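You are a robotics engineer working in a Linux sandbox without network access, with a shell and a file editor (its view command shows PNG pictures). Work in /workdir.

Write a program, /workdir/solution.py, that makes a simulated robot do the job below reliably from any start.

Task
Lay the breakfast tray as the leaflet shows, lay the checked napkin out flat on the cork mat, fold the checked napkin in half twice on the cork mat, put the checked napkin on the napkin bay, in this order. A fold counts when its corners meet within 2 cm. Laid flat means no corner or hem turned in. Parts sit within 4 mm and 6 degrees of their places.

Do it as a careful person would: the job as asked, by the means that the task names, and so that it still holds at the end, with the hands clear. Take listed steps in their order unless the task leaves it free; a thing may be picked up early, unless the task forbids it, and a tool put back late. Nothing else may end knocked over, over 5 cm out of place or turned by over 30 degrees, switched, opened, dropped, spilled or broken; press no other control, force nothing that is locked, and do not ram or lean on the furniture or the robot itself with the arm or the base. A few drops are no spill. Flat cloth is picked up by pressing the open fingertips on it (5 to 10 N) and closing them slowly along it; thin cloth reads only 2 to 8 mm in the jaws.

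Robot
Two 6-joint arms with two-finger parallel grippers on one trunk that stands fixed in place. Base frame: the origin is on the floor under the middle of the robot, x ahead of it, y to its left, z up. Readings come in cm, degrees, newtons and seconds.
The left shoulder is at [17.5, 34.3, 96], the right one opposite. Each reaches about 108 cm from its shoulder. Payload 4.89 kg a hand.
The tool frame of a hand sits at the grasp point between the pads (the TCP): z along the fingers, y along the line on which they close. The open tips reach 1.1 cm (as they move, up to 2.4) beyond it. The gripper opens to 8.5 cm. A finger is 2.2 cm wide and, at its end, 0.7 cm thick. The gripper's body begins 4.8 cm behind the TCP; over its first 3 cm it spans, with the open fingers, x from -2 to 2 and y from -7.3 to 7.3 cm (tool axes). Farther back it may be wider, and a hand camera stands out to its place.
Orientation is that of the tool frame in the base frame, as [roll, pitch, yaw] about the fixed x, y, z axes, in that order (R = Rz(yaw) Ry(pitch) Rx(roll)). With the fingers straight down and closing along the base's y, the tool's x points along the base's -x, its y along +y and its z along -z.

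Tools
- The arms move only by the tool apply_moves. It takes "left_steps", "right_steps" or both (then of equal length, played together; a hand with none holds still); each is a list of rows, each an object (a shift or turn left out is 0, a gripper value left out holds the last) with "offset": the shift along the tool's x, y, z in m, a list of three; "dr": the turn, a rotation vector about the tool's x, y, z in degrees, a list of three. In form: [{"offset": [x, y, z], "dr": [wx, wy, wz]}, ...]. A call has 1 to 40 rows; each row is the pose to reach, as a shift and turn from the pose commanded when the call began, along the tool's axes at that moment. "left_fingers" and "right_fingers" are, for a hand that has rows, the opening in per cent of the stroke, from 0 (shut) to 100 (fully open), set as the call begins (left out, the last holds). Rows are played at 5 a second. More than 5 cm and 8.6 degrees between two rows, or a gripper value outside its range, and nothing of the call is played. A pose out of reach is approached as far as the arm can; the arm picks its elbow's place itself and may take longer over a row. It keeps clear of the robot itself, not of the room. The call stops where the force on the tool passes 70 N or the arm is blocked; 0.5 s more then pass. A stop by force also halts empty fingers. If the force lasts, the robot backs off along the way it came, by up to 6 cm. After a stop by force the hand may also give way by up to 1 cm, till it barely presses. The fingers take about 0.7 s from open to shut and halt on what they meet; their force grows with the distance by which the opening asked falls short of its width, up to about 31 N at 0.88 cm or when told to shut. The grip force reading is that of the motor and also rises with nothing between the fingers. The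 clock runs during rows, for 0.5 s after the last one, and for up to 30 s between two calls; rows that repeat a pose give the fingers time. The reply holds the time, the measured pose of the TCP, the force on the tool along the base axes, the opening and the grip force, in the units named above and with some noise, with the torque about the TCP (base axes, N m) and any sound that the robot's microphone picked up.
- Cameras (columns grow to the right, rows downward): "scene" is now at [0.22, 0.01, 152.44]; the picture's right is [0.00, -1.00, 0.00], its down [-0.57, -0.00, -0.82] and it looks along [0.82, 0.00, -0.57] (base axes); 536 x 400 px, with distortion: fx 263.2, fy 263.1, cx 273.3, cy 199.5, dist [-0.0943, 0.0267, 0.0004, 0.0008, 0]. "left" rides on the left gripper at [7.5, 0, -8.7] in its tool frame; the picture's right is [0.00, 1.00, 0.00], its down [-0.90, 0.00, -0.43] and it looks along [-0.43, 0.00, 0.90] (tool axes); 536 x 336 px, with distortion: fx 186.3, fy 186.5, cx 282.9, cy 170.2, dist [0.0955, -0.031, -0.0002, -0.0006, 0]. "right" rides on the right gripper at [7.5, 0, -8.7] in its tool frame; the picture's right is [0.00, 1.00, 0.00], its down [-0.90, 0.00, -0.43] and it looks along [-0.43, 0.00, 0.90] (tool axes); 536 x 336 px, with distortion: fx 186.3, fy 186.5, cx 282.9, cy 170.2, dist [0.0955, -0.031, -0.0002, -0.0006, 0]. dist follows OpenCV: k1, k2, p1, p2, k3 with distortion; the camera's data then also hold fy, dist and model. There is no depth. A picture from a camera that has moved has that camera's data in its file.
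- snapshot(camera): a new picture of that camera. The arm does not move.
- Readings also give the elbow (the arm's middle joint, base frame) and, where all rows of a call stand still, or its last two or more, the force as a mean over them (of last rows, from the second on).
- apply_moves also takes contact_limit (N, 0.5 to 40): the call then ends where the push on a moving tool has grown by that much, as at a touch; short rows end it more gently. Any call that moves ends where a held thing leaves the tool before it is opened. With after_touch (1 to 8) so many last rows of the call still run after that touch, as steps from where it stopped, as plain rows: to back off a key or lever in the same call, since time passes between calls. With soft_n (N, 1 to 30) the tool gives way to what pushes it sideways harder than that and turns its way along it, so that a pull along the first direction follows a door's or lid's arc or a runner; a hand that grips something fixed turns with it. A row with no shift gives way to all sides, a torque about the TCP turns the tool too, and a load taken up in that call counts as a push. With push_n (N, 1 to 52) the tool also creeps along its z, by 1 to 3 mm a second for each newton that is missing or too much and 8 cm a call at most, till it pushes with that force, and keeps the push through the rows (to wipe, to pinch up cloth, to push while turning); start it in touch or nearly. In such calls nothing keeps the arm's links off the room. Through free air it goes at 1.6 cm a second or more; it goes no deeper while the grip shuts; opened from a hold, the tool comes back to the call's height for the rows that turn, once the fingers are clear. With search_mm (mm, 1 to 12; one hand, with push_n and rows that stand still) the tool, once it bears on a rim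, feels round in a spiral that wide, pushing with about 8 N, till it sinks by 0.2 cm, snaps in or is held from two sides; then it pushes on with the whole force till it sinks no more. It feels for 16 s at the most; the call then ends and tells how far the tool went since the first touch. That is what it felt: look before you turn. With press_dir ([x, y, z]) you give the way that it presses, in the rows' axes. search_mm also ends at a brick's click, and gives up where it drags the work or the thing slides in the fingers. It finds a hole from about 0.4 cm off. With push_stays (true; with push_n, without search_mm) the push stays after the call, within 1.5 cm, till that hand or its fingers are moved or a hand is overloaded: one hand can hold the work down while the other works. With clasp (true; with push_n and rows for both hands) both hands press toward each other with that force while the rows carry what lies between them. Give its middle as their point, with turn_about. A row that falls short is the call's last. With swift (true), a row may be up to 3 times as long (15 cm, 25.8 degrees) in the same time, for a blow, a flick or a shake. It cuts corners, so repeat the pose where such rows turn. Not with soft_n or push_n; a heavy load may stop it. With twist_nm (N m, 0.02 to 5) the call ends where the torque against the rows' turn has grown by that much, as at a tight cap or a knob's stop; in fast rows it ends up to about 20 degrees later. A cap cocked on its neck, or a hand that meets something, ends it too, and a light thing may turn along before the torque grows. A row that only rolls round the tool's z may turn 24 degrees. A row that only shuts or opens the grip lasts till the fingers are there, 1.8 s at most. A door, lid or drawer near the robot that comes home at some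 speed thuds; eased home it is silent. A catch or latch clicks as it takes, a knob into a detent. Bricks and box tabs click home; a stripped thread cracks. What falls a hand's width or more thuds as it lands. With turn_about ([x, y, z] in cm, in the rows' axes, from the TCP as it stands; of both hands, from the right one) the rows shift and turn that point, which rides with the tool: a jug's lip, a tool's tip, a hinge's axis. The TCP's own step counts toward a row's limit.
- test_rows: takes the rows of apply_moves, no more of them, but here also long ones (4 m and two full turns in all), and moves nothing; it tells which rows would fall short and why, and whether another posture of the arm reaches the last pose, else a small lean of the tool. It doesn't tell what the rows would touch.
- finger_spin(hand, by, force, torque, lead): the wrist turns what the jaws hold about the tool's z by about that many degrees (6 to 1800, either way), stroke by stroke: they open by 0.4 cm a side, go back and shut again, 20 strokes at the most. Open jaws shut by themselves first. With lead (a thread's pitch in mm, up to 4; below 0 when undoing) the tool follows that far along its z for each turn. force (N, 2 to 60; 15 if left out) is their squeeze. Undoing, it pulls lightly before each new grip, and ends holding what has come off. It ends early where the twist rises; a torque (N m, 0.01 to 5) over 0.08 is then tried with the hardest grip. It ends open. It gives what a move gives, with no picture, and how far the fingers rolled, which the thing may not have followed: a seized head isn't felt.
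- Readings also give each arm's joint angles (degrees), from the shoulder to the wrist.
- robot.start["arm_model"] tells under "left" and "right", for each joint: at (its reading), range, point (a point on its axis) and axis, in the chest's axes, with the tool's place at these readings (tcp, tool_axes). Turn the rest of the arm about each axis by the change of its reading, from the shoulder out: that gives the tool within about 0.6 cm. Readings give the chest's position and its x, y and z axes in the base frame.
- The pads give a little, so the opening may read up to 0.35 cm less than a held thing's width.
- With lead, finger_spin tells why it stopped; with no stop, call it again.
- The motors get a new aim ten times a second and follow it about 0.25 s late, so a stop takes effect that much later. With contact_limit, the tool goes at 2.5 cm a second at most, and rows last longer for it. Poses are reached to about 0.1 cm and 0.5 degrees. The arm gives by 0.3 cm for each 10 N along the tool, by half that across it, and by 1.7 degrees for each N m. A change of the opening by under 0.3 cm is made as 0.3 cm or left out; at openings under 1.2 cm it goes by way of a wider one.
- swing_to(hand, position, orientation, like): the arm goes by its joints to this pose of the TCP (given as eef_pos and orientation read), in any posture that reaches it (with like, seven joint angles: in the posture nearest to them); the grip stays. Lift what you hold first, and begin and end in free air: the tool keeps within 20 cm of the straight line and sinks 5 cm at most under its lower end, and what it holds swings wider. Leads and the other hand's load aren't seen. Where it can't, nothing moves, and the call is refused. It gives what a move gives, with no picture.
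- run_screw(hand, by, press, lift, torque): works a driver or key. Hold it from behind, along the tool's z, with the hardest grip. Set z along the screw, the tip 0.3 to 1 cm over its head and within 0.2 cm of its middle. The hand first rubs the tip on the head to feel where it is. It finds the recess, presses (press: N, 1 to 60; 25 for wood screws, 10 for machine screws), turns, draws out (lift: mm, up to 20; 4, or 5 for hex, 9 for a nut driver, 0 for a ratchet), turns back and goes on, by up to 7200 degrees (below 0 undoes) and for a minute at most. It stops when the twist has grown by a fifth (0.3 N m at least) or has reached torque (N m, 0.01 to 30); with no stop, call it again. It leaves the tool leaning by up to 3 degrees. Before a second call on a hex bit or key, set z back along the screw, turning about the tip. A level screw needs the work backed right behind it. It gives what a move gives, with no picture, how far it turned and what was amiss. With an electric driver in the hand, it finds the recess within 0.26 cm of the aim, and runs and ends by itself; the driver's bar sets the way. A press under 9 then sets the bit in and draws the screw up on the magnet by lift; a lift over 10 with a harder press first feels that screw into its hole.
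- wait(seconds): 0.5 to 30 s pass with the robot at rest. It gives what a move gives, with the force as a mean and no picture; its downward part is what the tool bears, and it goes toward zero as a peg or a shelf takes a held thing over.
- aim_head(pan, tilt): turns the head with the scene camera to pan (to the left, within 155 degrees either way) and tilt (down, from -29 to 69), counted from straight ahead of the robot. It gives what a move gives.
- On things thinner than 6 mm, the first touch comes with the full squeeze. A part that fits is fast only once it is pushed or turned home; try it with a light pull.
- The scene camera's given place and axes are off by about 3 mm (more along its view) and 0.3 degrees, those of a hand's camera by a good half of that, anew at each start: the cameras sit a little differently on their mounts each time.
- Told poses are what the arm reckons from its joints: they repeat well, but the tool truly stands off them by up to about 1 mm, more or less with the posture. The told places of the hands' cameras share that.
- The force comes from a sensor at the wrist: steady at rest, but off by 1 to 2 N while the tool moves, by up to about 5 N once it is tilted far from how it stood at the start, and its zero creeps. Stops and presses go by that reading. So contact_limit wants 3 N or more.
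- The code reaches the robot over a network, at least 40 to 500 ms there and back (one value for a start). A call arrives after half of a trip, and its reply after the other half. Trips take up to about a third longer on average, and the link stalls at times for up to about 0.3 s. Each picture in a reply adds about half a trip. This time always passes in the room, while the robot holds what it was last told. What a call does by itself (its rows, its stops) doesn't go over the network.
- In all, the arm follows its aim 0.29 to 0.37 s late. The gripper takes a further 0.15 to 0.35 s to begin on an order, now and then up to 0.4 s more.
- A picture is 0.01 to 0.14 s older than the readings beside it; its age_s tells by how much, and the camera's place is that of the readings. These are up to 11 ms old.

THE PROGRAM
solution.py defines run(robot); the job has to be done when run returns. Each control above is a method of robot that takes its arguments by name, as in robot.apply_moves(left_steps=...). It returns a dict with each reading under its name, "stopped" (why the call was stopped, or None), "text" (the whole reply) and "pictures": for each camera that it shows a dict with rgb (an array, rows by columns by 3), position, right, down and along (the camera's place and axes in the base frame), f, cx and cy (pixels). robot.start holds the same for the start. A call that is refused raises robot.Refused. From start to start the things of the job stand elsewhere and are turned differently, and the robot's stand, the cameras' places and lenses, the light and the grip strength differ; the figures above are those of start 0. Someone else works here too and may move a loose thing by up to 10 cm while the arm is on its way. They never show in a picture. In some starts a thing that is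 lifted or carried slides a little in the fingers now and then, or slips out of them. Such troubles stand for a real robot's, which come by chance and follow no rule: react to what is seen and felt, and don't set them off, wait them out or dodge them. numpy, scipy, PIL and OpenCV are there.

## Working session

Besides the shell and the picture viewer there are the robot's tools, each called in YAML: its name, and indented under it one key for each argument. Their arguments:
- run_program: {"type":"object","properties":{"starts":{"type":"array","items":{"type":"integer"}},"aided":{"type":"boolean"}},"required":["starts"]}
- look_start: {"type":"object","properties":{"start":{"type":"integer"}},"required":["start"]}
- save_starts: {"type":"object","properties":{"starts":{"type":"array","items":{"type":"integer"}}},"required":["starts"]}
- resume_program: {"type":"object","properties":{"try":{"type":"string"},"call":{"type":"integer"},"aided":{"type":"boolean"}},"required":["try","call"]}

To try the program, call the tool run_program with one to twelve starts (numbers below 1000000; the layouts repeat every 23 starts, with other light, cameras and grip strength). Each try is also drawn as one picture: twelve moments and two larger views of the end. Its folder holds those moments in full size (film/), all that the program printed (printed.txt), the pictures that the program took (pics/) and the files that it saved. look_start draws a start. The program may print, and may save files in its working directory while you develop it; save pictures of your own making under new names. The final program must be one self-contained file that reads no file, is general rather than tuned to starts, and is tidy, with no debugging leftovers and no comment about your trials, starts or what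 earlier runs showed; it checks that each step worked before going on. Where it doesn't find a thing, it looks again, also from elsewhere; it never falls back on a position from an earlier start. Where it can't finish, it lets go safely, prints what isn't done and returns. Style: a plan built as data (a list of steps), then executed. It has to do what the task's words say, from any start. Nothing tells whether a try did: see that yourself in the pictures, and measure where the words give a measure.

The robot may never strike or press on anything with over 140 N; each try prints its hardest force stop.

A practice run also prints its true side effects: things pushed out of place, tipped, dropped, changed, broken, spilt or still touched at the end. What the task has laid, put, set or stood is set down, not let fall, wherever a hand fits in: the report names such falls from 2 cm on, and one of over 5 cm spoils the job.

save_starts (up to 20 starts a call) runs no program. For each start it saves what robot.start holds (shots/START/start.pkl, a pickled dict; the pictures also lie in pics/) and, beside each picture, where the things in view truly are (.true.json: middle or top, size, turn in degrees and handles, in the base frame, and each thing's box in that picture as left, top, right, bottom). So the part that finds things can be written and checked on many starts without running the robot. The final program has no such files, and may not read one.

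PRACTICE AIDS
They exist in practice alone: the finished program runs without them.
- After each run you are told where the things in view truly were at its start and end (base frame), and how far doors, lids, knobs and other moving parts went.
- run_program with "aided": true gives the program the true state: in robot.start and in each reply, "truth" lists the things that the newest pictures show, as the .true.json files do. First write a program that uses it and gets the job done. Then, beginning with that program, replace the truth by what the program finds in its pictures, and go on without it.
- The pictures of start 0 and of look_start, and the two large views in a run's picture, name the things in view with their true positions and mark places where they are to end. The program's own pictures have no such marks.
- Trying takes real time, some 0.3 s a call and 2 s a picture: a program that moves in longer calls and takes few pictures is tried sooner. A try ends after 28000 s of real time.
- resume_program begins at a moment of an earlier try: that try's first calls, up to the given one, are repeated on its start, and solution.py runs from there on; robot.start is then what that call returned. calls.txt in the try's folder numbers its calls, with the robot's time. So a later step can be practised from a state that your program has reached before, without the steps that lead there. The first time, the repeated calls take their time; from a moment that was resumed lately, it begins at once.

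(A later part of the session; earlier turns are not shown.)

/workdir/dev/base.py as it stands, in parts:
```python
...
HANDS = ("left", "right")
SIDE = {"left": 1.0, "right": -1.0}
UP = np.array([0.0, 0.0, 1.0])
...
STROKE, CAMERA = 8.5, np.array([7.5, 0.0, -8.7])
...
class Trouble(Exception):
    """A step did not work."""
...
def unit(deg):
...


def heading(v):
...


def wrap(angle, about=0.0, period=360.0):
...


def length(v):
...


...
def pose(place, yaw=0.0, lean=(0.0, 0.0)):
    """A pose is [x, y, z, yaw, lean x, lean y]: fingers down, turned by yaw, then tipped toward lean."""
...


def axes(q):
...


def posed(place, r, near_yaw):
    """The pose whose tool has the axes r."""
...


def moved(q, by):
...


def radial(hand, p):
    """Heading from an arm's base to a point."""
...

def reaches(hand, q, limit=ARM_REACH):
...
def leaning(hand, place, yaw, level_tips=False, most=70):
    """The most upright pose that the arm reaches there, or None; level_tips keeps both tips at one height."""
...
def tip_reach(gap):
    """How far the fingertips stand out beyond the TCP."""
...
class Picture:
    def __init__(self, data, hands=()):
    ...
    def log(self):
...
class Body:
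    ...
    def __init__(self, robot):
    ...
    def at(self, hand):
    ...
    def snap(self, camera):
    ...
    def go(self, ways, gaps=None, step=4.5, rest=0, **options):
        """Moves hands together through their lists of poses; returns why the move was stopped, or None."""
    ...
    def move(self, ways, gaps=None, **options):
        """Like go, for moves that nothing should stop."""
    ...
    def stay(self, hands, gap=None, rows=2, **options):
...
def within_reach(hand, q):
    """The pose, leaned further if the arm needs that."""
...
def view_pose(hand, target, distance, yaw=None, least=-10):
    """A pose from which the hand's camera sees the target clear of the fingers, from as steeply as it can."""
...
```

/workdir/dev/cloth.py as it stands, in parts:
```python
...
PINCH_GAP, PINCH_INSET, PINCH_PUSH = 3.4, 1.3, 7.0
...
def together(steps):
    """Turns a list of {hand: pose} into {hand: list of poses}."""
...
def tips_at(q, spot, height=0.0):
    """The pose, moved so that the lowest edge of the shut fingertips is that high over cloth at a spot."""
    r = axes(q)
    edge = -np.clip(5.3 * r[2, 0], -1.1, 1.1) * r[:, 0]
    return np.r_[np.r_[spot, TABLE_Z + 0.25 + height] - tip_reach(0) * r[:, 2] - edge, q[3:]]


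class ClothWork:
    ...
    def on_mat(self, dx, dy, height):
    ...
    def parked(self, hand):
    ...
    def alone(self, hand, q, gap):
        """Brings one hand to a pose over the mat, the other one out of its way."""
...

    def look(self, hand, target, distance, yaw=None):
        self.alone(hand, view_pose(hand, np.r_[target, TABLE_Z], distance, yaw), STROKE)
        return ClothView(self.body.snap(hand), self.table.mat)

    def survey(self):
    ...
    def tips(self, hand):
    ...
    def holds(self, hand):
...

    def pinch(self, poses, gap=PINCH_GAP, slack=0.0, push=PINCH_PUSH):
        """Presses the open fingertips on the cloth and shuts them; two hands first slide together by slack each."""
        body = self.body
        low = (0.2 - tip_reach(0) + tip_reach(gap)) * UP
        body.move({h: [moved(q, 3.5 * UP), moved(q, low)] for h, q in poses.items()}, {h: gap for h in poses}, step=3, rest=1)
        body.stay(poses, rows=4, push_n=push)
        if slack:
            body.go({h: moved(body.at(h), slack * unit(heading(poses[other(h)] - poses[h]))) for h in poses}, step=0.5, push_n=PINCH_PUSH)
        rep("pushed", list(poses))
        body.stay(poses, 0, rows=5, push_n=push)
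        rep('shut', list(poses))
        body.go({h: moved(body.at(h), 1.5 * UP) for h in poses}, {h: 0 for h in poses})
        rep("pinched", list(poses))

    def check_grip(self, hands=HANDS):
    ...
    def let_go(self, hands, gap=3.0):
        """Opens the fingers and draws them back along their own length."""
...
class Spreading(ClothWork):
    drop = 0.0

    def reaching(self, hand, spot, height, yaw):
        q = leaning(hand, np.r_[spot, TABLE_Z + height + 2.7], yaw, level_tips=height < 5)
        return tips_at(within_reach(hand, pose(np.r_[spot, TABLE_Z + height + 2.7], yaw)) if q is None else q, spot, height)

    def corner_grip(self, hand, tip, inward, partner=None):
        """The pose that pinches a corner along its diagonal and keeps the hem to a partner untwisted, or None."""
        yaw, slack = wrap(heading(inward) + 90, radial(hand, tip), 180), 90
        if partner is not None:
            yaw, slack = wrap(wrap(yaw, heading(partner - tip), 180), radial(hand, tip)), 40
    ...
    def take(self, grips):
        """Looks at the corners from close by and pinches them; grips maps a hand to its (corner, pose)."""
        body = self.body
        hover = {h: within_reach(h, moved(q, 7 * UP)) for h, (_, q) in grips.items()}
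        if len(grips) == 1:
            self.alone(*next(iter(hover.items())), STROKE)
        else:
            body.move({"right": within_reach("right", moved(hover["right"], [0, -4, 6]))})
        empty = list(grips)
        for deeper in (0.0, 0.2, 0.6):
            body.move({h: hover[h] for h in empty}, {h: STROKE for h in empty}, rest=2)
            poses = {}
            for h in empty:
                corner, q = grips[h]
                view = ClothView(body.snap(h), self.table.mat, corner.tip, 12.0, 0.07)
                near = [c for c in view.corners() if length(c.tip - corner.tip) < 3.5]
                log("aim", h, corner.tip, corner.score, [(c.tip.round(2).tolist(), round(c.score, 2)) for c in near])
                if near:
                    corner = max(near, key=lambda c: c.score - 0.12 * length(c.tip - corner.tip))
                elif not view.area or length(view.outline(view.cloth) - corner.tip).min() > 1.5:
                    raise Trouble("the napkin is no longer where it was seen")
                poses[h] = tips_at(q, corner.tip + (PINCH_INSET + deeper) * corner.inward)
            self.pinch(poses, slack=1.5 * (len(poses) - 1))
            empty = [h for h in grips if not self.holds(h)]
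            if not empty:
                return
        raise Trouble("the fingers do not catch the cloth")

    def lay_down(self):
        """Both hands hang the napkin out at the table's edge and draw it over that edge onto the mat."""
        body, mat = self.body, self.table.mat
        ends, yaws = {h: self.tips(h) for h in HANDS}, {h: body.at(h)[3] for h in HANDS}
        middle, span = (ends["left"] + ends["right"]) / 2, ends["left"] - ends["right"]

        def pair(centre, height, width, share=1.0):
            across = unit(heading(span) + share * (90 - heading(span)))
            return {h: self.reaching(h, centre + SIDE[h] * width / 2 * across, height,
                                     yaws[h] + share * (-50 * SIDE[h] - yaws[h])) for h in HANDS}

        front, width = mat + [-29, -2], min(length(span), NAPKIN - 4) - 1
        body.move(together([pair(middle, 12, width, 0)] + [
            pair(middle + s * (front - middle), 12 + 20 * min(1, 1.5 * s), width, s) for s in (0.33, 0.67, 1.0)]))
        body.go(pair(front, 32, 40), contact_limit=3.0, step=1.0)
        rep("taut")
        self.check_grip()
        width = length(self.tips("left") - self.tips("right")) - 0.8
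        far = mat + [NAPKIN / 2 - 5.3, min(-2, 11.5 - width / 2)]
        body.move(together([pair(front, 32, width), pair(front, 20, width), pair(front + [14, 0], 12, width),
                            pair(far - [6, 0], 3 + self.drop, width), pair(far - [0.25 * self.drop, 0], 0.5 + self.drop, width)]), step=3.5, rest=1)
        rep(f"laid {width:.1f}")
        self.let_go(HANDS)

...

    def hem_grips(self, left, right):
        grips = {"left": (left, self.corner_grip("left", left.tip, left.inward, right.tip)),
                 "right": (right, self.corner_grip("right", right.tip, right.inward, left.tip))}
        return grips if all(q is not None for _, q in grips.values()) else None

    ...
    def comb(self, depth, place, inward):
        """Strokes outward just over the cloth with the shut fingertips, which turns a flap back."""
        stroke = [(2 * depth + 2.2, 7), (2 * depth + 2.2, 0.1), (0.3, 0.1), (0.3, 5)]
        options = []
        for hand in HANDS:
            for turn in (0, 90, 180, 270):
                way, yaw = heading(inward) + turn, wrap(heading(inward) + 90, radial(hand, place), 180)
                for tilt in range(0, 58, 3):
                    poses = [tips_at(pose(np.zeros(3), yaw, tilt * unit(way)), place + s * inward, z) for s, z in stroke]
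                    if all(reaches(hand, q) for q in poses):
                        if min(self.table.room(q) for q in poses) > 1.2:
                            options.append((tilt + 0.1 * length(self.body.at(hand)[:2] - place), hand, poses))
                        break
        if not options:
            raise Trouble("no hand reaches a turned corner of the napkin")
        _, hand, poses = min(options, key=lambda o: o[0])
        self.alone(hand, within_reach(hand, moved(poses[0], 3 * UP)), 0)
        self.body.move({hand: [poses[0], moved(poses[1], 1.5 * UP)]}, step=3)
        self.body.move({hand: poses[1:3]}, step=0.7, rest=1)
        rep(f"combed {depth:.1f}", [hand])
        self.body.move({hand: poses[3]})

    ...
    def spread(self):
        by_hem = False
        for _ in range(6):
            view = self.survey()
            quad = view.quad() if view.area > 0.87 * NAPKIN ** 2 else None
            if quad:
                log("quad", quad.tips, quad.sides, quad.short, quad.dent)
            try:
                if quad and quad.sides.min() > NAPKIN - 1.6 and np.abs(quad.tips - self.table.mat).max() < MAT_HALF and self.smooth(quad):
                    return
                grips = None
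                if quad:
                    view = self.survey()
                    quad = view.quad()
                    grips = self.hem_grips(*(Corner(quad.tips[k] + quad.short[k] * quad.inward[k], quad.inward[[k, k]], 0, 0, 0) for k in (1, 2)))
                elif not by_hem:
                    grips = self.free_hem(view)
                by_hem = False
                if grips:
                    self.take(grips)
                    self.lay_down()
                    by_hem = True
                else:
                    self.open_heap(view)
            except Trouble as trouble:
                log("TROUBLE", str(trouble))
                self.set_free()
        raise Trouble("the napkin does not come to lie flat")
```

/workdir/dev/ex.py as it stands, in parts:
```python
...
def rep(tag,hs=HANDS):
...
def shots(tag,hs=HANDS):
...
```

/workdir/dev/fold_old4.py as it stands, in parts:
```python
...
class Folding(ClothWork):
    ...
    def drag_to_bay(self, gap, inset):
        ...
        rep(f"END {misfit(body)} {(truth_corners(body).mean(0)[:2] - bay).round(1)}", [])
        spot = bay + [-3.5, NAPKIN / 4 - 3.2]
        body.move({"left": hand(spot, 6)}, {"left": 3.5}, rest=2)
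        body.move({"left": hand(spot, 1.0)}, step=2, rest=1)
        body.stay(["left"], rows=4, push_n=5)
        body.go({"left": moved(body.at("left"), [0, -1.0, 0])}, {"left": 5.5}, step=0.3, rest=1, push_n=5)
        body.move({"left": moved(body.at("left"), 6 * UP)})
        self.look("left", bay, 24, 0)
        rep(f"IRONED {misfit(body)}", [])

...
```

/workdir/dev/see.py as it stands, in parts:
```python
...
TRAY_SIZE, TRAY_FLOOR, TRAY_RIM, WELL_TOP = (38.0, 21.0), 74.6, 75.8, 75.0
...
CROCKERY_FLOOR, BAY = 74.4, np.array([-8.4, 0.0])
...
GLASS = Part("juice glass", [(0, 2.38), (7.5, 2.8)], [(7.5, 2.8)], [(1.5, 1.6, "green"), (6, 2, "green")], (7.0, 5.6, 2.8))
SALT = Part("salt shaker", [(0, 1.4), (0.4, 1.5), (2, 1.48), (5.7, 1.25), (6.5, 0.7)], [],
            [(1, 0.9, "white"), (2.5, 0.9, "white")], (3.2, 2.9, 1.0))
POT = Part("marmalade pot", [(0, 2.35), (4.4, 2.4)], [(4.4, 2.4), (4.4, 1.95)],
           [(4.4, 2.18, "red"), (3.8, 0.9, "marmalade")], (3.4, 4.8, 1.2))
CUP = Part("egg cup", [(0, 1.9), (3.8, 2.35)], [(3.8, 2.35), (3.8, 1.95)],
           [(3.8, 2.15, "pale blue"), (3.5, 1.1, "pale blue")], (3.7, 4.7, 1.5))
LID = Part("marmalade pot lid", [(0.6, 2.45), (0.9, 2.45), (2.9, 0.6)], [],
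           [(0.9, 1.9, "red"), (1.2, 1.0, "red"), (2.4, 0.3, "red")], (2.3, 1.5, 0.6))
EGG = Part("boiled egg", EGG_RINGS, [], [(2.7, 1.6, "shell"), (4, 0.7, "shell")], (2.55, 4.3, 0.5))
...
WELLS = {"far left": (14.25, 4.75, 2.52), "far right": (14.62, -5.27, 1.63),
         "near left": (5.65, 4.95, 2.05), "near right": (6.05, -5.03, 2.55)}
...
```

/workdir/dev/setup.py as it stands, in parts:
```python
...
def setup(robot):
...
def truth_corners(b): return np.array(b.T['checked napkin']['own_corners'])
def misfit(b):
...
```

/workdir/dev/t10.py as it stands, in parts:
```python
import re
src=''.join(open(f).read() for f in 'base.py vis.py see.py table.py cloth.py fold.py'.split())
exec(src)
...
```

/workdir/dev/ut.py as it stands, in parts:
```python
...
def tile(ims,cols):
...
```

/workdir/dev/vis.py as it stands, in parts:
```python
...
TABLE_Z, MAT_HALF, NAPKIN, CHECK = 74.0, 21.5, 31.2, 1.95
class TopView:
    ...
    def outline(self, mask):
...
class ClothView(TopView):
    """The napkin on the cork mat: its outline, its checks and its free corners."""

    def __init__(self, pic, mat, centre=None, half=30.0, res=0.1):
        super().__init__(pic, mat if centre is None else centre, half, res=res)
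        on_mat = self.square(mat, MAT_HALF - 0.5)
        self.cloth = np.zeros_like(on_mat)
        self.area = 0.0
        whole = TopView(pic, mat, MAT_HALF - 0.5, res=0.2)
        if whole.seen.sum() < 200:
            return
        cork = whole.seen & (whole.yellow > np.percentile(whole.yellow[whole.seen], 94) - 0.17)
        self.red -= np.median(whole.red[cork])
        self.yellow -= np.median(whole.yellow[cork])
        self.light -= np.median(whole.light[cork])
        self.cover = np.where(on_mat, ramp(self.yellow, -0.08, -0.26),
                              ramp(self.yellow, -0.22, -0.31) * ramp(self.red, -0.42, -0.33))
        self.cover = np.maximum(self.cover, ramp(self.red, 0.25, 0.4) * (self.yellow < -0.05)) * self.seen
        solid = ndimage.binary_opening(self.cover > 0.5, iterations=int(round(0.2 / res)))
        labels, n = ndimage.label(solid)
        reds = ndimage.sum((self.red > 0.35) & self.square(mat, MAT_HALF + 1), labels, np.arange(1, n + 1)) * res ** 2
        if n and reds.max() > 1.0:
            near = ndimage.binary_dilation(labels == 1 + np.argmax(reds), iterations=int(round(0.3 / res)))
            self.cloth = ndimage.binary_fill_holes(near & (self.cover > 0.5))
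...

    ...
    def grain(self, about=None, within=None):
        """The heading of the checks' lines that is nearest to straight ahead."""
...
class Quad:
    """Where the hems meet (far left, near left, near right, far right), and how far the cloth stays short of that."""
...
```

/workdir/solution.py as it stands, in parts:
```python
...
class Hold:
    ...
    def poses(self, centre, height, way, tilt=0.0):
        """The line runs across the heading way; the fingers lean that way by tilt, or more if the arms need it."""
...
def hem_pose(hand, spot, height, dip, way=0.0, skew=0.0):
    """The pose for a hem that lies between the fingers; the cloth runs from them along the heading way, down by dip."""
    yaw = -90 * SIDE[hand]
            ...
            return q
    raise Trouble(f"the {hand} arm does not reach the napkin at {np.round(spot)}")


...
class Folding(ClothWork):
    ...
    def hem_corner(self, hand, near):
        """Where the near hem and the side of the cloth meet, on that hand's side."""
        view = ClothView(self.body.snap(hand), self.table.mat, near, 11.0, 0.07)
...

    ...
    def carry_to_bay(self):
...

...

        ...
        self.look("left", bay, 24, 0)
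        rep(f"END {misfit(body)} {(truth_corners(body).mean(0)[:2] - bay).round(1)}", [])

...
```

View /tmp/a.png

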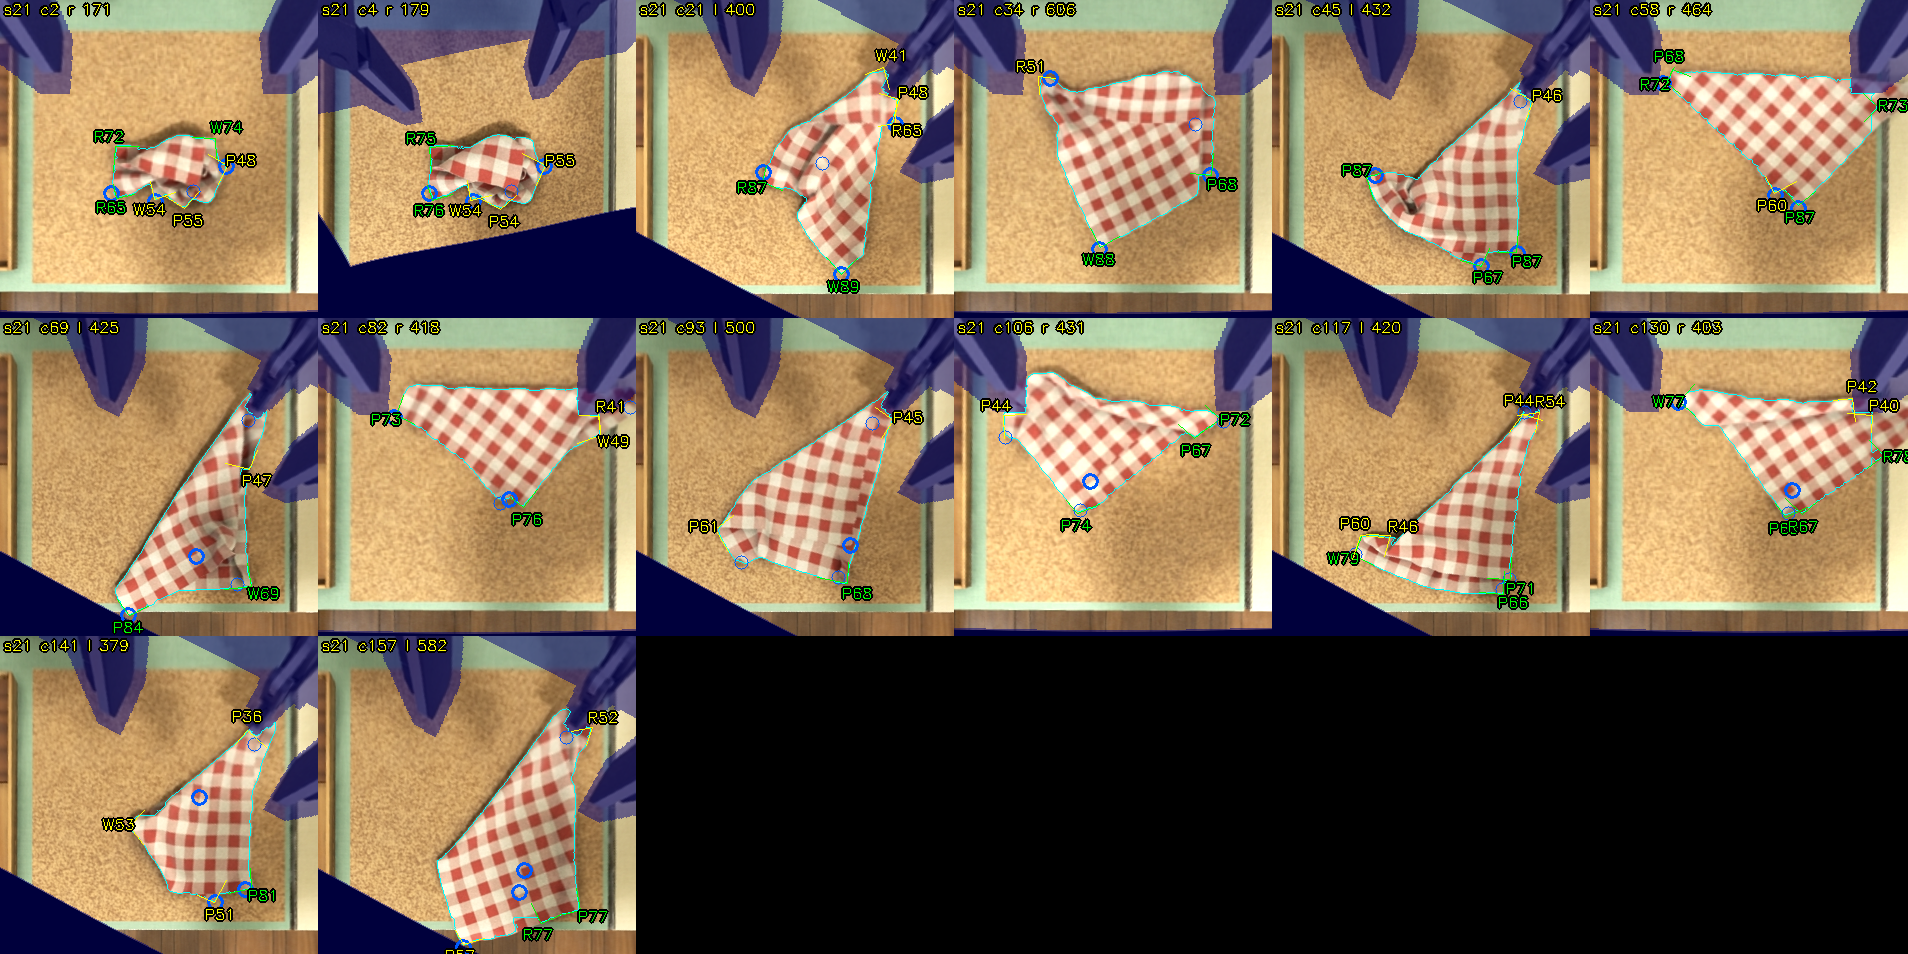

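```bash
cd /workdir/dev; cp cloth.py cloth_old2.py; cp fold.py fold_old5.py
python3 - <<'E'
s=open('vis.py').read()
s=s.replace('''    def __init__(self, pic, mat, centre=None, half=30.0, res=0.1):
        super().__init__(pic, mat if centre is None else centre, half, res=res)''','''    def __init__(self, pic, mat, centre=None, half=30.0, res=0.1, height=0.1):
        super().__init__(pic, mat if centre is None else centre, half, TABLE_Z + height, res)''')
open('vis.py','w').write(s)

s=open('cloth.py').read()
s=s.replace('''    edge = -np.clip(5.3 * r[2, 0], -1.1, 1.1) * r[:, 0]
''','''    edge = -r[:, :2] @ (np.clip(5 * r[2, :2], -1, 1) * [1.1, 0.7])
''')
s=s.replace('''    def look(self, hand, target, distance, yaw=None):
        self.alone(hand, view_pose(hand, np.r_[target, TABLE_Z], distance, yaw), STROKE)
        return ClothView(self.body.snap(hand), self.table.mat)''','''    def look(self, hand, target, distance, yaw=None, height=0.1):
        self.alone(hand, view_pose(hand, np.r_[target, TABLE_Z], distance, yaw), STROKE)
        return ClothView(self.body.snap(hand), self.table.mat, height=height)''')
s=s.replace('''    def pinch(self, poses, gap=PINCH_GAP, slack=0.0, push=PINCH_PUSH):''','''    def pinch(self, poses, slack=0.0):''')
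s=s.replace('''tip_reach(0) + tip_reach(gap)) * UP''','''tip_reach(0) + tip_reach(PINCH_GAP)) * UP''')
s=s.replace('''{h: gap for h in poses}, step=3''','''{h: PINCH_GAP for h in poses}, step=3''')
s=s.replace('push_n=push','push_n=PINCH_PUSH')
s=s.replace('''    drop = 0.0

''','')
s=s.replace('''        """Looks at the corners from close by and pinches them; grips maps a hand to its (corner, pose)."""''','''        """Looks at the corners from close by and pinches them; grips maps a hand to its (corner, pose). Returns a corner."""''')
s=s.replace('''            if not empty:
                return
''','''            if not empty:
                return corner
''')
a=s.index('    def lay_down(self):'); b=s.index('    def hem_grips(')
s=s[:a]+'''    def lay_down(self, turn=0):
        """Both hands hang the napkin out at the table's edge and draw it over that edge onto the mat.

        If they turn out to hold a diagonal, the left one lets go instead, and the answer is False."""
        body, mat = self.body, self.table.mat
        ends, yaws = {h: self.tips(h) for h in HANDS}, {h: body.at(h)[3] for h in HANDS}
        middle, span = (ends["left"] + ends["right"]) / 2, ends["left"] - ends["right"]
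        final = {"left": -50, "right": 50 + turn}

        def pair(centre, height, width, share=1.0):
            across = unit(heading(span) + share * (90 - heading(span)))
            return {h: self.reaching(h, centre + SIDE[h] * width / 2 * across, height, yaws[h] + share * (final[h] - yaws[h]))
                    for h in HANDS}

        front, width = mat + [-28.5, -2], min(length(span), NAPKIN - 4) - 1
        body.move(together([pair(middle, 12, width, 0)] + [
            pair(middle + s * (front - middle), 12 + 20 * min(1, 1.5 * s), width, s) for s in (0.33, 0.67, 1.0)]))
        taut = body.go(pair(front, 32, NAPKIN + 4), contact_limit=3.0, step=1.0)
        rep("taut")
        self.check_grip()
        if not taut:
            body.move(pair(front, 32, NAPKIN - 8))
            body.stay(["left"], 3.0, rows=4)
            body.move({"left": self.parked("left")})
            return False
        width = length(self.tips("left") - self.tips("right")) - 0.8
        far = mat + [NAPKIN / 2 - 5.0, min(-2, 11.5 - width / 2)]
        body.move(together([pair(front, 32, width), pair(front, 20, width), pair(front + [14, 0], 12, width),
                            pair(far - [6, 0], 3.5, width), pair(far, 1.0, width)]), step=3.5, rest=1)
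        rep(f"laid {width:.1f}")
        self.let_go(HANDS)
        return True

    def draw_out(self, turn):
        """The right hand hangs the napkin at the table's edge and draws it across the mat; the left one looks at it."""
        body = self.body
        way = [(-14, 4, 30), (-28.5, 15, 32), (-28.5, 15, 21), (-14, 3, 14), (10, -15, 5)]
        if self.tips("right")[0] < self.table.mat[0] - 21:
            way[0] = (-24, 10, 30)
        body.move({"left": self.parked("left"), "right": within_reach("right", moved(body.at("right"), 12 * UP))}, {"left": STROKE})
        body.move({"right": [leaning("right", self.on_mat(*p), 45 + turn) for p in way]}, step=4)
        rep("drawn out", ["right"])
        body.move({"left": view_pose("left", self.on_mat(-10, 2, 0), 33)}, rest=1)
        view = ClothView(body.snap("left"), self.table.mat)
        self.check_grip(["right"])
        if not view.area:
            raise Trouble("the napkin is not to be seen on the mat")
        return view

    def take_one(self, corners):
        for corner in corners:
            q = self.corner_grip("right", corner.tip, corner.inward)
            if q is not None:
                return self.take({"right": (corner, q)})
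        raise Trouble("no corner of the napkin is within reach")

    def take_second(self, view, tip):
        inward = unit(heading(view.xy[view.cloth & (length(view.xy - tip) < 4)].mean(0) - tip))
        log("shoulder", tip, inward)
        for deeper in (0.0, 0.5, 1.0):
            q = self.corner_grip("left", tip + deeper * inward, inward)
            if q is None:
                raise Trouble("the left hand does not reach the napkin")
            self.body.move({"left": within_reach("left", moved(q, 8 * UP))}, {"left": STROKE})
            self.pinch({"left": q})
            if self.holds("left"):
                break
        self.check_grip()

    def open_heap(self, view):
        """Draws the napkin out by a corner, then lays it down by that corner and by the next one, or its widest point."""
        first = self.take_one((view if view.area > 300 else self.look("right", view.middle, 25)).corners())
        turn, changed_corner, turned_over = 0, False, False
        for _ in range(4):
            view, held = self.draw_out(turn), self.tips("right")
            line, corners = view.outline(view.cloth), view.corners()
            reach, leftward = length(line - held), unit(heading(view.middle - held) - 90)
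            neighbours = [c.tip for c in corners if c.score > 0.8 and 22 < length(c.tip - held) < NAPKIN
                          and (first.score < 0.8 or (c.kind + first.kind) % 2)]
            free = [tip for tip in neighbours if (tip - held) @ leftward > 2]
            aside = (line - held) @ leftward - 10 * ((reach < min(26, reach.max() - 6)) | (line[:, 0] < self.table.mat[0] - 20))
            tip = free[0] if free else line[np.argmax(aside)]
            log("drawn", view.area, reach.max(), "WPR"[first.kind], first.score, len(free), len(neighbours), length(tip - held), [("WPR"[c.kind], c.tip.round(1).tolist(), round(c.score, 2), round(length(c.tip - held))) for c in corners[:4]])
            if not neighbours and reach.max() < 33 and not changed_corner:
                self.body.move({"right": self.reaching("right", held, 0.8, 45 + turn)})
                self.let_go(["right"])
                first = self.take_one([c for c in corners if length(c.tip - held) > reach.max() - 4])
                turn, changed_corner = 0, True
                continue
            if free or turned_over or (length(tip - held) < 33 and not neighbours):
                self.take_second(view, tip)
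                if self.lay_down(turn):
                    return
            turn, turned_over = -180 - turn, True
        raise Trouble("two neighbouring corners of the napkin are not to be had")

'''+s[b:]
s=s.replace('''            for turn in (0, 90, 180, 270):
                way, yaw = heading(inward) + turn, wrap(heading(inward) + 90, radial(hand, place), 180)
                for tilt in range(0, 58, 3):''','''            for turn in range(-45, 46, 15):
                way, yaw = radial(hand, place) + turn, wrap(heading(inward) + 90, radial(hand, place), 180)
                for tilt in range(0, 61, 4):''')
s=s.replace('''                    self.take(grips)
                    self.lay_down()
                    by_hem = True''','''                    self.take(grips)
                    if not self.lay_down():
                        raise Trouble("the hands did not hold one hem")
                    by_hem = True''')
s=s.replace('for _ in range(6):\n            view = self.survey()','for _ in range(9):\n            view = self.survey()')
open('cloth.py','w').write(s)
E
cat > fold.py <<'E'


# ---------------------------------------------------------------- folding the napkin

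TABLE_EDGE = -22.8      # from the mat's middle
OVERHANG, LEVEL_DIP, SCOOP_GAP, HEM_INSET = 2.3, 10.0, 4.6, 2.3
SHEET, STRIP, SQUARE = np.array([[31.1, 31.1], [15.7, 31.1], [15.9, 15.7]])


def hem_pose(hand, spot, height, dip, way=0.0, skew=0.0):
    """The pose for a hem that lies between the fingers; the cloth runs from them along the heading way, down by dip."""
    yaw = -90 * SIDE[hand]
    for d in dip + np.arange(50.0) * np.sign(33 - dip):
        r = Rot.from_euler("ZYZ", [way, d, skew], degrees=True).as_matrix() @ axes(pose(np.zeros(3), yaw, (90, 0)))
        q = posed(np.r_[spot, TABLE_Z + height] - tip_reach(0) * r[:, 2], r, yaw + way)
        if reaches(hand, q):
            return q
    raise Trouble(f"the {hand} arm does not reach the napkin at {np.round(spot)}")


def nose_at(q, gap, x, height):
    """The level pose, moved so that the foremost corner of the lower fingertip is at x and that high over the table."""
    r = axes(q)
    nose = r @ [1.1 * np.sign(r[0, 0]), -gap / 2 * np.sign(r[2, 1]), tip_reach(gap)]
    return np.r_[x - nose[0], q[1], TABLE_Z + height - nose[2], q[3:]]


class Folding(ClothWork):
    """The napkin is slid till a hem overhangs the table's edge, where the fingers can take all its layers by their faces."""

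    def edge_at(self, width):
        """The place on the table's edge that is handiest for a napkin of this width."""
        mat, room = self.table.mat, MAT_HALF - 1.5 - width / 2
        return np.array([mat[0] + TABLE_EDGE, np.clip(0, mat[1] - room, mat[1] + room)])

    def see_as(self, size, near, short_by=0.0):
        """The napkin's outline and heading; it has to lie as a rectangle of that size, less what may overhang."""
        for again in (True, False):
            view = self.look("left", near, 12 + size.max(), 0, 0.14 * SHEET.prod() / size.prod())
            if view.area > 0.6 * size.prod():
                quad = view.quad()
                excess = quad.sides - np.tile(size[::-1], 2)
                rep(f"SEE {misfit(self.body)} {view.area:.0f} {view.grain():.1f} {excess.round(1)} {quad.short.round(1)} {quad.tips[1].round(1)} {quad.tips[2].round(1)}", [])
                if excess.max() < 1.4 and (excess + [0, short_by, 0, short_by]).min() > -1.4 and quad.short.max() < 2.0 + short_by:
                    return quad, view.grain()
            if again:
                near = self.survey().middle
        raise Trouble("the napkin does not lie as it should")

    def slide(self, start, legs):
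        """Presses on the napkin with the open fingers and moves it as a whole; a leg is (place, turn)."""
        body = self.body
        q = tips_at(pose(np.zeros(3)), start)
        self.alone("left", moved(q, 7 * UP), STROKE)
        body.move({"left": moved(q, -0.8 * UP)}, step=2, rest=1)
        body.stay(["left"], rows=4, push_n=5)
        body.move({"left": [body.at("left") + np.r_[place - start, 0, turn, 0, 0] for place, turn in legs]}, step=1.2, rest=1, push_n=5)
        body.move({"left": moved(body.at("left"), 6 * UP)})

    def overhang(self, size, near, edge):
        """Slides the near hem over the edge; returns where its middle would be if it did not droop, and its heading."""
        quad, way = self.see_as(size, near)
        depth = (size[0] + quad.sides[1::2].mean()) / 2
        hem, goal = quad.middle - depth / 2 * unit(way), edge - [OVERHANG, 0]
        for _ in range(4):
            self.slide(hem + 7 * unit(way), [(goal + [7, 0] + 0.06 * (goal - hem), -way)])
            quad, way = self.see_as(size, goal + [depth / 2, 0], OVERHANG + 1.5)
            hem = quad.tips[[0, 3]].mean(0) - depth * unit(way)
            log("hem", hem - goal, way)
            if abs(hem[0] - goal[0]) + size[1] / 2 * abs(unit(way)[1]) < 0.6 and abs(hem[1] - goal[1]) < 2:
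                return hem, way
        raise Trouble("the napkin does not slide to the table's edge")

    def take_hem(self, grip, edge):
        """Scoops the drooping hem up with the lower fingers and shuts them on it; grip(spot, height, dip) gives the poses."""
        body = self.body
        hands = list(grip(edge, 0, LEVEL_DIP))

        def noses(back, height, dip=LEVEL_DIP, gap=SCOOP_GAP):
            return {h: nose_at(q, gap, edge[0] - back, height) for h, q in grip(edge - [back + 1, 0], height + 1, dip).items()}

        body.move(together([grip(edge - [0, 0], 15, 55), noses(3, 5, 30), noses(3, -1, 18), noses(2.4, -2.8), noses(0.7, -2.8)]),
                  {h: SCOOP_GAP for h in hands}, rest=1)
        before = {h: body.at(h) for h in hands}
        touched = body.go(noses(-0.7, -2.8), step=0.15, contact_limit=3.5)
        feel = 0.7 - np.mean([body.at(h)[0] - before[h][0] for h in hands])
        rep(f"at face {feel:.2f} {bool(touched)}", hands)
        if touched:
            edge = edge - [feel, 0]
        body.move(together([noses(0.12, -2.8), noses(0.12, -1.9), noses(0.5, -1.2), noses(0.7, -0.2), noses(0.15, -0.1)]), step=0.5, rest=1)
        rep("scooped", hands)
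        body.move(noses(0.15, 0.5, gap=0), {h: 0 for h in hands}, step=0.3, rest=2)
        shots("taken", hands)
        self.check_grip(hands)

    def hem_corner(self, hand, near):
        """Where the near hem and the side of the cloth meet, on that hand's side."""
        view = ClothView(self.body.snap(hand), self.table.mat, near, 11.0, 0.07, 0.2)
        x, y = ((view.outline(view.cloth) - near) * [1, SIDE[hand]]).T if view.area else np.zeros((2, 0))
        hem = x[(x < 4.5) & (y < -2) & (y > -6.5)]
        side = y[(np.abs(x - np.median(hem) - 3) < 1.5) & (y > -4)] if len(hem) else []
        if not len(side):
            raise Trouble("the napkin's lower hem is not to be seen")
        return near + [np.median(hem), SIDE[hand] * np.median(side)]

    def fold(self, size, near):
        """Takes the near hem, draws the other end onto the mat over the edge, and brings the hem back over that end."""
        body, width = self.body, size[1]
        edge = self.edge_at(width)
        hem, askew = self.overhang(size, near, edge)
        edge[1] = hem[1]

        def pair(centre, height, dip, way=0.0):
            splay = 12 * (width < 20)
            return {h: hem_pose(h, centre + SIDE[h] * (width / 2 - HEM_INSET) * unit(way + 90), height, dip, way, -splay * SIDE[h])
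                    for h in HANDS}

        def follow(points, step, origin=edge, way=0.0):
            body.move(together([pair(origin + s * unit(way), z, dip, way) for s, z, dip in points]), step=step, rest=2)

        body.move({"right": moved(pair(edge, 15, 55)["right"], [0, -14, 0]), "left": pair(edge, 15, 55)["left"]})
        self.take_hem(pair, edge)
        depth = np.mean([(body.at(h)[:3] + tip_reach(0) * axes(body.at(h))[:, 2])[0] for h in HANDS]) - hem[0]
        follow([(0, 4, 25), (1, 14, 60), (0, 27, 90), (-4, 31, 90), (-4, 23, 90)], 3.5)
        self.check_grip()
        follow([(3, 22, 90), (12, 19, 90), (22.5, 17, 90), (21.5, 12.5, 80), (15.5, 7.5, 60)], 2.3)
        self.check_grip()
        left, right = (self.hem_corner(h, edge + [4.5, SIDE[h] * width / 2]) for h in HANDS)
        rep(f"B {left.round(2)} {right.round(2)} depth {depth:.2f}", [])
        way, lower = heading(left - right) - 90, (left + right) / 2
        follow([(4, 3.5, 45), (0, 1.6, 35)], 1.5, lower + depth * unit(way), way - askew)
        rep("laid")
        self.let_go(HANDS, 1.8)
        return lower + [NAPKIN / 4, 0]

    def fold_once(self):
        self.middle = self.fold(SHEET, self.table.mat - [4, 2])
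        self.see_as(STRIP, self.middle)

    def fold_again(self):
        quad, way = self.see_as(STRIP, self.middle)
        rep("STRIP", [])
        middle = self.edge_at(STRIP[0]) + [NAPKIN / 2 + 3, 0]
        self.slide(quad.middle, [(np.array([middle[0], quad.middle[1]]), 0), (middle, -90 - way)])
        self.middle = self.fold(STRIP[::-1], middle)

    def carry_to_bay(self):
        """The left hand takes the four corners together, hangs the napkin by them and lays it along its diagonal."""
        body, bay = self.body, self.table.tray + BAY
        edge = self.edge_at(SQUARE[1])
        edge[1] = max(edge[1] - 4, self.table.mat[1] - 12)
        rep("SQUARE", [])
        hem, _ = self.overhang(SQUARE, self.middle, edge)
        edge[1] = hem[1] + SQUARE[1] / 2 - 2.0

        def hand(spot, height, dip, way=0.0):
            return {"left": hem_pose("left", spot, height, dip, way, -way)}

        self.take_hem(hand, edge)
        end, out = bay + (SQUARE / 2 - 2.0) * [-1, 1], unit(-45)
        body.move(together([hand(edge, 4, 25, -20), hand(edge + [5, -3], 14, 60, -45), hand(edge + [10, -2], 22.5, 85, -45),
                            hand(end + 20 * out, 22.5, 85, -45)]), step=2.5, rest=3)
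        self.check_grip(["left"])
        body.move(together([hand(end + 16 * out, 15, 75, -45), hand(end + 7 * out, 6, 58, -35), hand(end, *self.last_pose)]), step=2, rest=1)
        shots("in bay", ["left"])
        self.let_go(["left"], 1.8)
        self.look("left", bay, 24, 0)
        rep(f"END {misfit(body)} {(truth_corners(body).mean(0)[:2] - bay).round(1)}", [])
        q = tips_at(pose(np.zeros(3), -45), bay + 1.5 * out, 0.75)
        body.move({"left": [moved(q, 5 * UP), q]}, {"left": 0}, step=2.5, rest=2)
        body.move({"left": moved(q, -9.5 * out)}, step=1.0, rest=1)
        rep("stroked", ["left"])
        body.move({"left": moved(body.at("left"), 6 * UP)})
        self.look("left", bay, 24, 0)
        rep(f"IRONED {misfit(body)}", [])
E
sed -i 's/bay + 1.5 \* out, 0.75)/bay + 1.5 * out, 0.6 + 0.3)/' fold.py
cat > e32.py <<'E'

def run(robot):
    b,t,r,n=setup(robot)
    V=[(2.1,42,-5),(2.0,62,-20)][[0,1,2,3,5,6,7,13,15,18,19,21].index(n)%2]
    log('variant',V)
    try:
        s=Spreading(b,t); s.spread(); rep('FLAT',[])
        w=Folding(b,t); w.last_pose=V; w.fold_once(); w.fold_again(); w.carry_to_bay()
    except Exception: log(traceback.format_exc()); print(traceback.format_exc()[-100:])
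E
./mk.sh base.py vis.py see.py ex.py table.py cloth.py fold.py setup.py e32.py; cat ut.py | head -60
```

```text
import sys,json,pickle,glob,os
sys.path.insert(0,'/workdir/dev')
for _m in os.environ.get('MODS','base vis see').split(): exec(compile(open(f'/workdir/dev/{_m}.py').read(),_m,'exec'))
def load(f,hands=()):
    f=f[:-4] if f.endswith('.png') else f
    d=json.load(open(f+'.json')); d['rgb']=cv2.imread(f+'.png')[:,:,::-1].copy()
    return Picture(d,hands)
def truth(s):
    T={}
    for c in ['scene','left','right']:
        for t in json.load(open(f'/workdir/shots/{s%23}/pics/000_{c}.true.json'))['things']: T[t['name']]=t
    return T
def ortho(p,x0,x1,y0,y1,z,res):
    xs=np.arange(x1,x0,-res);ys=np.arange(y1,y0,-res)
    X,Y=np.meshgrid(xs,ys,indexing='ij')
    px=p.project(np.stack([X,Y,np.full_like(X,z)],-1)).astype(np.float32)
    return cv2.remap(p.rgb,px[...,0],px[...,1],cv2.INTER_CUBIC)
def save(f,im): cv2.imwrite(f,im[:,:,::-1] if im.ndim==3 else im)
def tile(ims,cols):
    H=max(i.shape[0] for i in ims);W=max(i.shape[1] for i in ims)
    ims=[cv2.copyMakeBorder(i,0,H-i.shape[0],0,W-i.shape[1],0) for i in ims]
    while len(ims)%cols: ims.append(np.zeros_like(ims[0]))
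    return np.vstack([np.hstack(ims[k:k+cols]) for k in range(0,len(ims),cols)])
def label(im,t):
    im=np.ascontiguousarray(im)
    cv2.putText(im,str(t),(3,14),0,0.5,(0,0,0),3);cv2.putText(im,str(t),(3,14),0,0.5,(255,255,0),1);return im

def runpics(d,cams=('left','right')):
    """pictures of a run with their logged truth"""
    fs=[f for f in sorted(glob.glob(d+'/pics/*.png')) if '/000_' not in f]
    T=json.load(open(d+'/truths.json'))
    for f,t in zip(fs[-len(T):],T):
        if t['cam'] not in cams: continue
        p=load(f,[(np.array(t['q'][h]) if 'q' in t else oldq(t['pose'][h]),t['gap'][h]) for h in HANDS])
        p.f=f;p.t=t;p.T={x['name']:x for x in t['truth'] or []}
        p.start=int(d.rstrip('/').split('start')[-1].split('_')[0]); p.M=np.array(truth(p.start)['napkin bay']['top'])+[8.4,-34.5,-.6]
        yield p
def draw(v,cs=(),tr=None,crop=None,name=''):
    im=np.clip(v.rgb.astype(float)*1.35,0,255).astype(np.uint8); im[~v.seen]=im[~v.seen]//2+np.array([0,0,60],np.uint8)
    im=np.ascontiguousarray(im[::-1,::-1]); n=im.shape[0]
    P=lambda xy: tuple(int(round(n-1-k)) for k in ((np.array(xy[:2])-v.origin)/v.res)[::-1])
    if getattr(v,'area',0): cv2.polylines(im,[np.array([P(x) for x in v.outline(v.cloth)])],True,(0,255,255),1)
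    for k,c in enumerate(tr or []): cv2.circle(im,P(c),7,(0,90,255),2 if c[2]<74.5 else 1)
    for c in cs:
        if c.score<0.35: continue
        col=(0,255,0) if c.score>0.65 else (255,255,0)
        for e in c.edges: cv2.line(im,P(c.tip),P(c.tip+2*e),col,1)
        q=np.array(P(c.tip-2.2*c.inward))-[14,-4]
        cv2.putText(im,f"{'WPR'[c.kind]}{c.score*100:.0f}",tuple(int(x) for x in q),0,0.5,(0,0,0),3)
        cv2.putText(im,f"{'WPR'[c.kind]}{c.score*100:.0f}",tuple(int(x) for x in q),0,0.5,col,1)
    if crop and getattr(v,'area',0):
        cx,cy=P(v.middle); h=int(crop/v.res); im=cv2.copyMakeBorder(im,h,h,h,h,0)[cy:cy+2*h,cx:cx+2*h]
    return label(im,name)

def oldq(v):
    b=Body.__new__(Body); b.yaw={'left':0}; b.last={'left_orientation':v[3:],'left_eef_pos':v[:3]}
    return b.at('left')
```

```bash
cd /workdir/dev; cat > e33.py <<'E'

def test(b, ways):
    opt={}
    for hand, poses in ways.items():
        q0=b.at(hand); r0=axes(q0)
        opt[hand+"_steps"]=[{"offset":(r0.T@(q[:3]-q0[:3])/100).tolist(),"dr":Rot.from_matrix(r0.T@axes(q)).as_rotvec(degrees=True).tolist()} for q in poses]
    try: return b.robot.test_rows(**opt)['text'].replace('; another posture of the arm reaches the last pose','').replace('\n',' | ')[:260]
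    except b.robot.Refused as e: return 'REFUSED '+str(e)
class Dry(Body):
    def __init__(s,real): s.q={h:real.at(h) for h in HANDS}; s.rec=[]; s.last={}; s.T=real.T
    def at(s,h): return s.q[h].copy()
    def gap(s,h): return 0.2
    def snap(s,h): return None
    def stay(s,*a,**k): pass
    def go(s,ways,gaps=None,**k):
        ways={h:np.atleast_2d(w) for h,w in ways.items()}
        for leg in range(max(len(w) for w in ways.values())):
            for h,w in ways.items(): s.q[h]=w[min(leg,len(w)-1)]
            if not s.rec or max(length(s.q[h]-s.rec[-1][h]) for h in HANDS)>2.5: s.rec.append(dict(s.q))
class DryFold(Folding):
    last_pose=(2.1,42,-5)
    def look(s,hand,target,distance,yaw=None,height=0): s.alone(hand, view_pose(hand, np.r_[target, TABLE_Z], distance, yaw), STROKE)
    def see_as(s,size,near,short_by=0):
        s.look('left',near,12+size.max(),0)
        return Quad(near+size/2*np.array([[1,1],[-1,1],[-1,-1],[1,-1]]),np.zeros((3,2)),0),0.0
    def hem_corner(s,h,near): return near+[0.5,1]
def run(robot):
    global rep,shots
    b,t,r,n=setup(robot); rep=shots=lambda *a:None
    b.move({'left':pose([60,25,95],0),'right':pose([60,-35,95],0)})
    for mat in ([85,-17],[85,-12],[85,-7],[85,3],[90,-12]):
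        t.mat=np.array(mat,float); t.tray=t.mat+[0,34.5]
        for part,k in ((SALT,'far right'),(GLASS,'far left'),(CUP,'near left'),(POT,'near right')): t.feet[part]=np.r_[t.tray+WELLS[k][:2],TRAY_FLOOR]
        t.feet[LID]=t.feet[POT]+3.75*UP; t.feet[EGG]=t.feet[CUP]+2.5*UP
        d=Dry(b); w=DryFold(d,t)
        for f in (w.fold_once,w.fold_again,w.carry_to_bay):
            d.rec=[dict(d.q)]; f()
            res=[test(b,together(d.rec[k:k+13])) for k in range(0,len(d.rec)-1,12)]
            log(mat,f.__name__,len(d.rec),'room',min(t.room(s[h],2) for s in d.rec for h in HANDS),[(k*12,x) for k,x in enumerate(res) if 'every row' not in x])
        s=Spreading(d,t)
        for dx,dy in ((12.5,13.5),(12.5,-18),(-19,13.5),(-19,-18),(14.4,13)):
            for dep in (1.3,3):
                try: s.comb(dep,t.mat+[dx,dy],-np.sign([dx,dy])/2**.5)
                except Trouble as e: log('comb',dx,dy,dep,e)
E
./mk.sh base.py vis.py see.py ex.py table.py cloth.py fold.py setup.py e33.py
```

```text
(no output)
```

run_program:
  starts: [2]
  aided: true

```text
start 2: the program ran to its end; ended at 12 s after 46 calls; force stops 0; side effects: none; picture: runs/046_start2/film.png
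truly, at the start (base frame, cm): juice glass middle [98.3, 52.0, 78.2], turned -5.0 degrees; salt shaker middle [92.7, 46.0, 77.6], turned -5.0 degrees; marmalade pot middle [87.9, 53.2, 76.6], turned -5.0 degrees; egg cup middle [77.7, 54.4, 76.3], turned -5.0 degrees; marmalade pot lid middle [78.9, 47.3, 75.8], turned 166.0 degrees; boiled egg middle [70.4, 49.1, 77.5], turned -5.0 degrees; checked napkin middle [81.3, -11.5, 76.0], its own corners [[75.5, -8.2, 74.1], [80.9, -20.1, 74.2], [77.2, -13.6, 78.2], [76.3, 0.2, 74.1]], 20% lying open; cork mat top [85.0, -7.0, 74.0], turned -90.0 degrees; napkin bay top [76.6, 27.5, 74.6], turned -90.0 degrees; crockery tray middle [84.6, 50.8, 75.0], turned -95.0 degrees; breakfast tray middle [85.0, 27.5, 74.9], turned -90.0 degrees
truly, at the end (base frame, cm): juice glass middle [98.3, 52.0, 78.2], turned -5.0 degrees; salt shaker middle [92.7, 46.0, 77.6], turned -5.0 degrees; marmalade pot middle [87.9, 53.2, 76.6], turned -5.0 degrees; egg cup middle [77.7, 54.4, 76.3], turned -5.0 degrees; marmalade pot lid middle [78.9, 47.3, 75.8], turned 166.0 degrees; boiled egg middle [70.4, 49.1, 77.5], turned -5.0 degrees; checked napkin middle [81.3, -11.5, 76.0], its own corners [[75.5, -8.2, 74.1], [80.9, -20.1, 74.2], [77.2, -13.6, 78.2], [76.3, 0.2, 74.1]], 20% lying open; cork mat top [85.0, -7.0, 74.0], turned -90.0 degrees; napkin bay top [76.6, 27.5, 74.6], turned -90.0 degrees; breakfast tray middle [85.0, 27.5, 74.9], turned -90.0 degrees; crockery tray middle [84.6, 50.8, 75.0], turned -95.0 degrees
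```

```bash
cd /workdir/runs; grep -v hem 046_start2/log.txt | cut -c10-420
```

```text
[85, -17] fold_once 32 room -4.65 []
[85, -17] fold_again 34 room -4.71 []
[85, -17] carry_to_bay 31 room -4.65 []
[85, -12] fold_once 31 room -4.65 []
[85, -12] fold_again 34 room -4.71 []
[85, -12] carry_to_bay 31 room -4.65 []
[85, -7] fold_once 31 room -4.65 []
[85, -7] fold_again 34 room -4.71 []
[85, -7] carry_to_bay 31 room -4.65 []
[85, 3] fold_once 31 room -4.65 []
[85, 3] fold_again 34 room -4.71 []
[85, 3] carry_to_bay 31 room -4.65 []
[90, -12] fold_once 31 room -4.65 []
[90, -12] fold_again 34 room -4.71 [(0, 'left hand would fall short: row 4, 5 (row 4: joint 3 at its end (1 is at the shoulder); short by 0.8 cm and 0.0 degrees)')]
[90, -12] carry_to_bay 31 room -4.65 []
comb 14.4 13 1.3 no hand reaches a turned corner of the napkin
comb 14.4 13 3 no hand reaches a turned corner of the napkin
```

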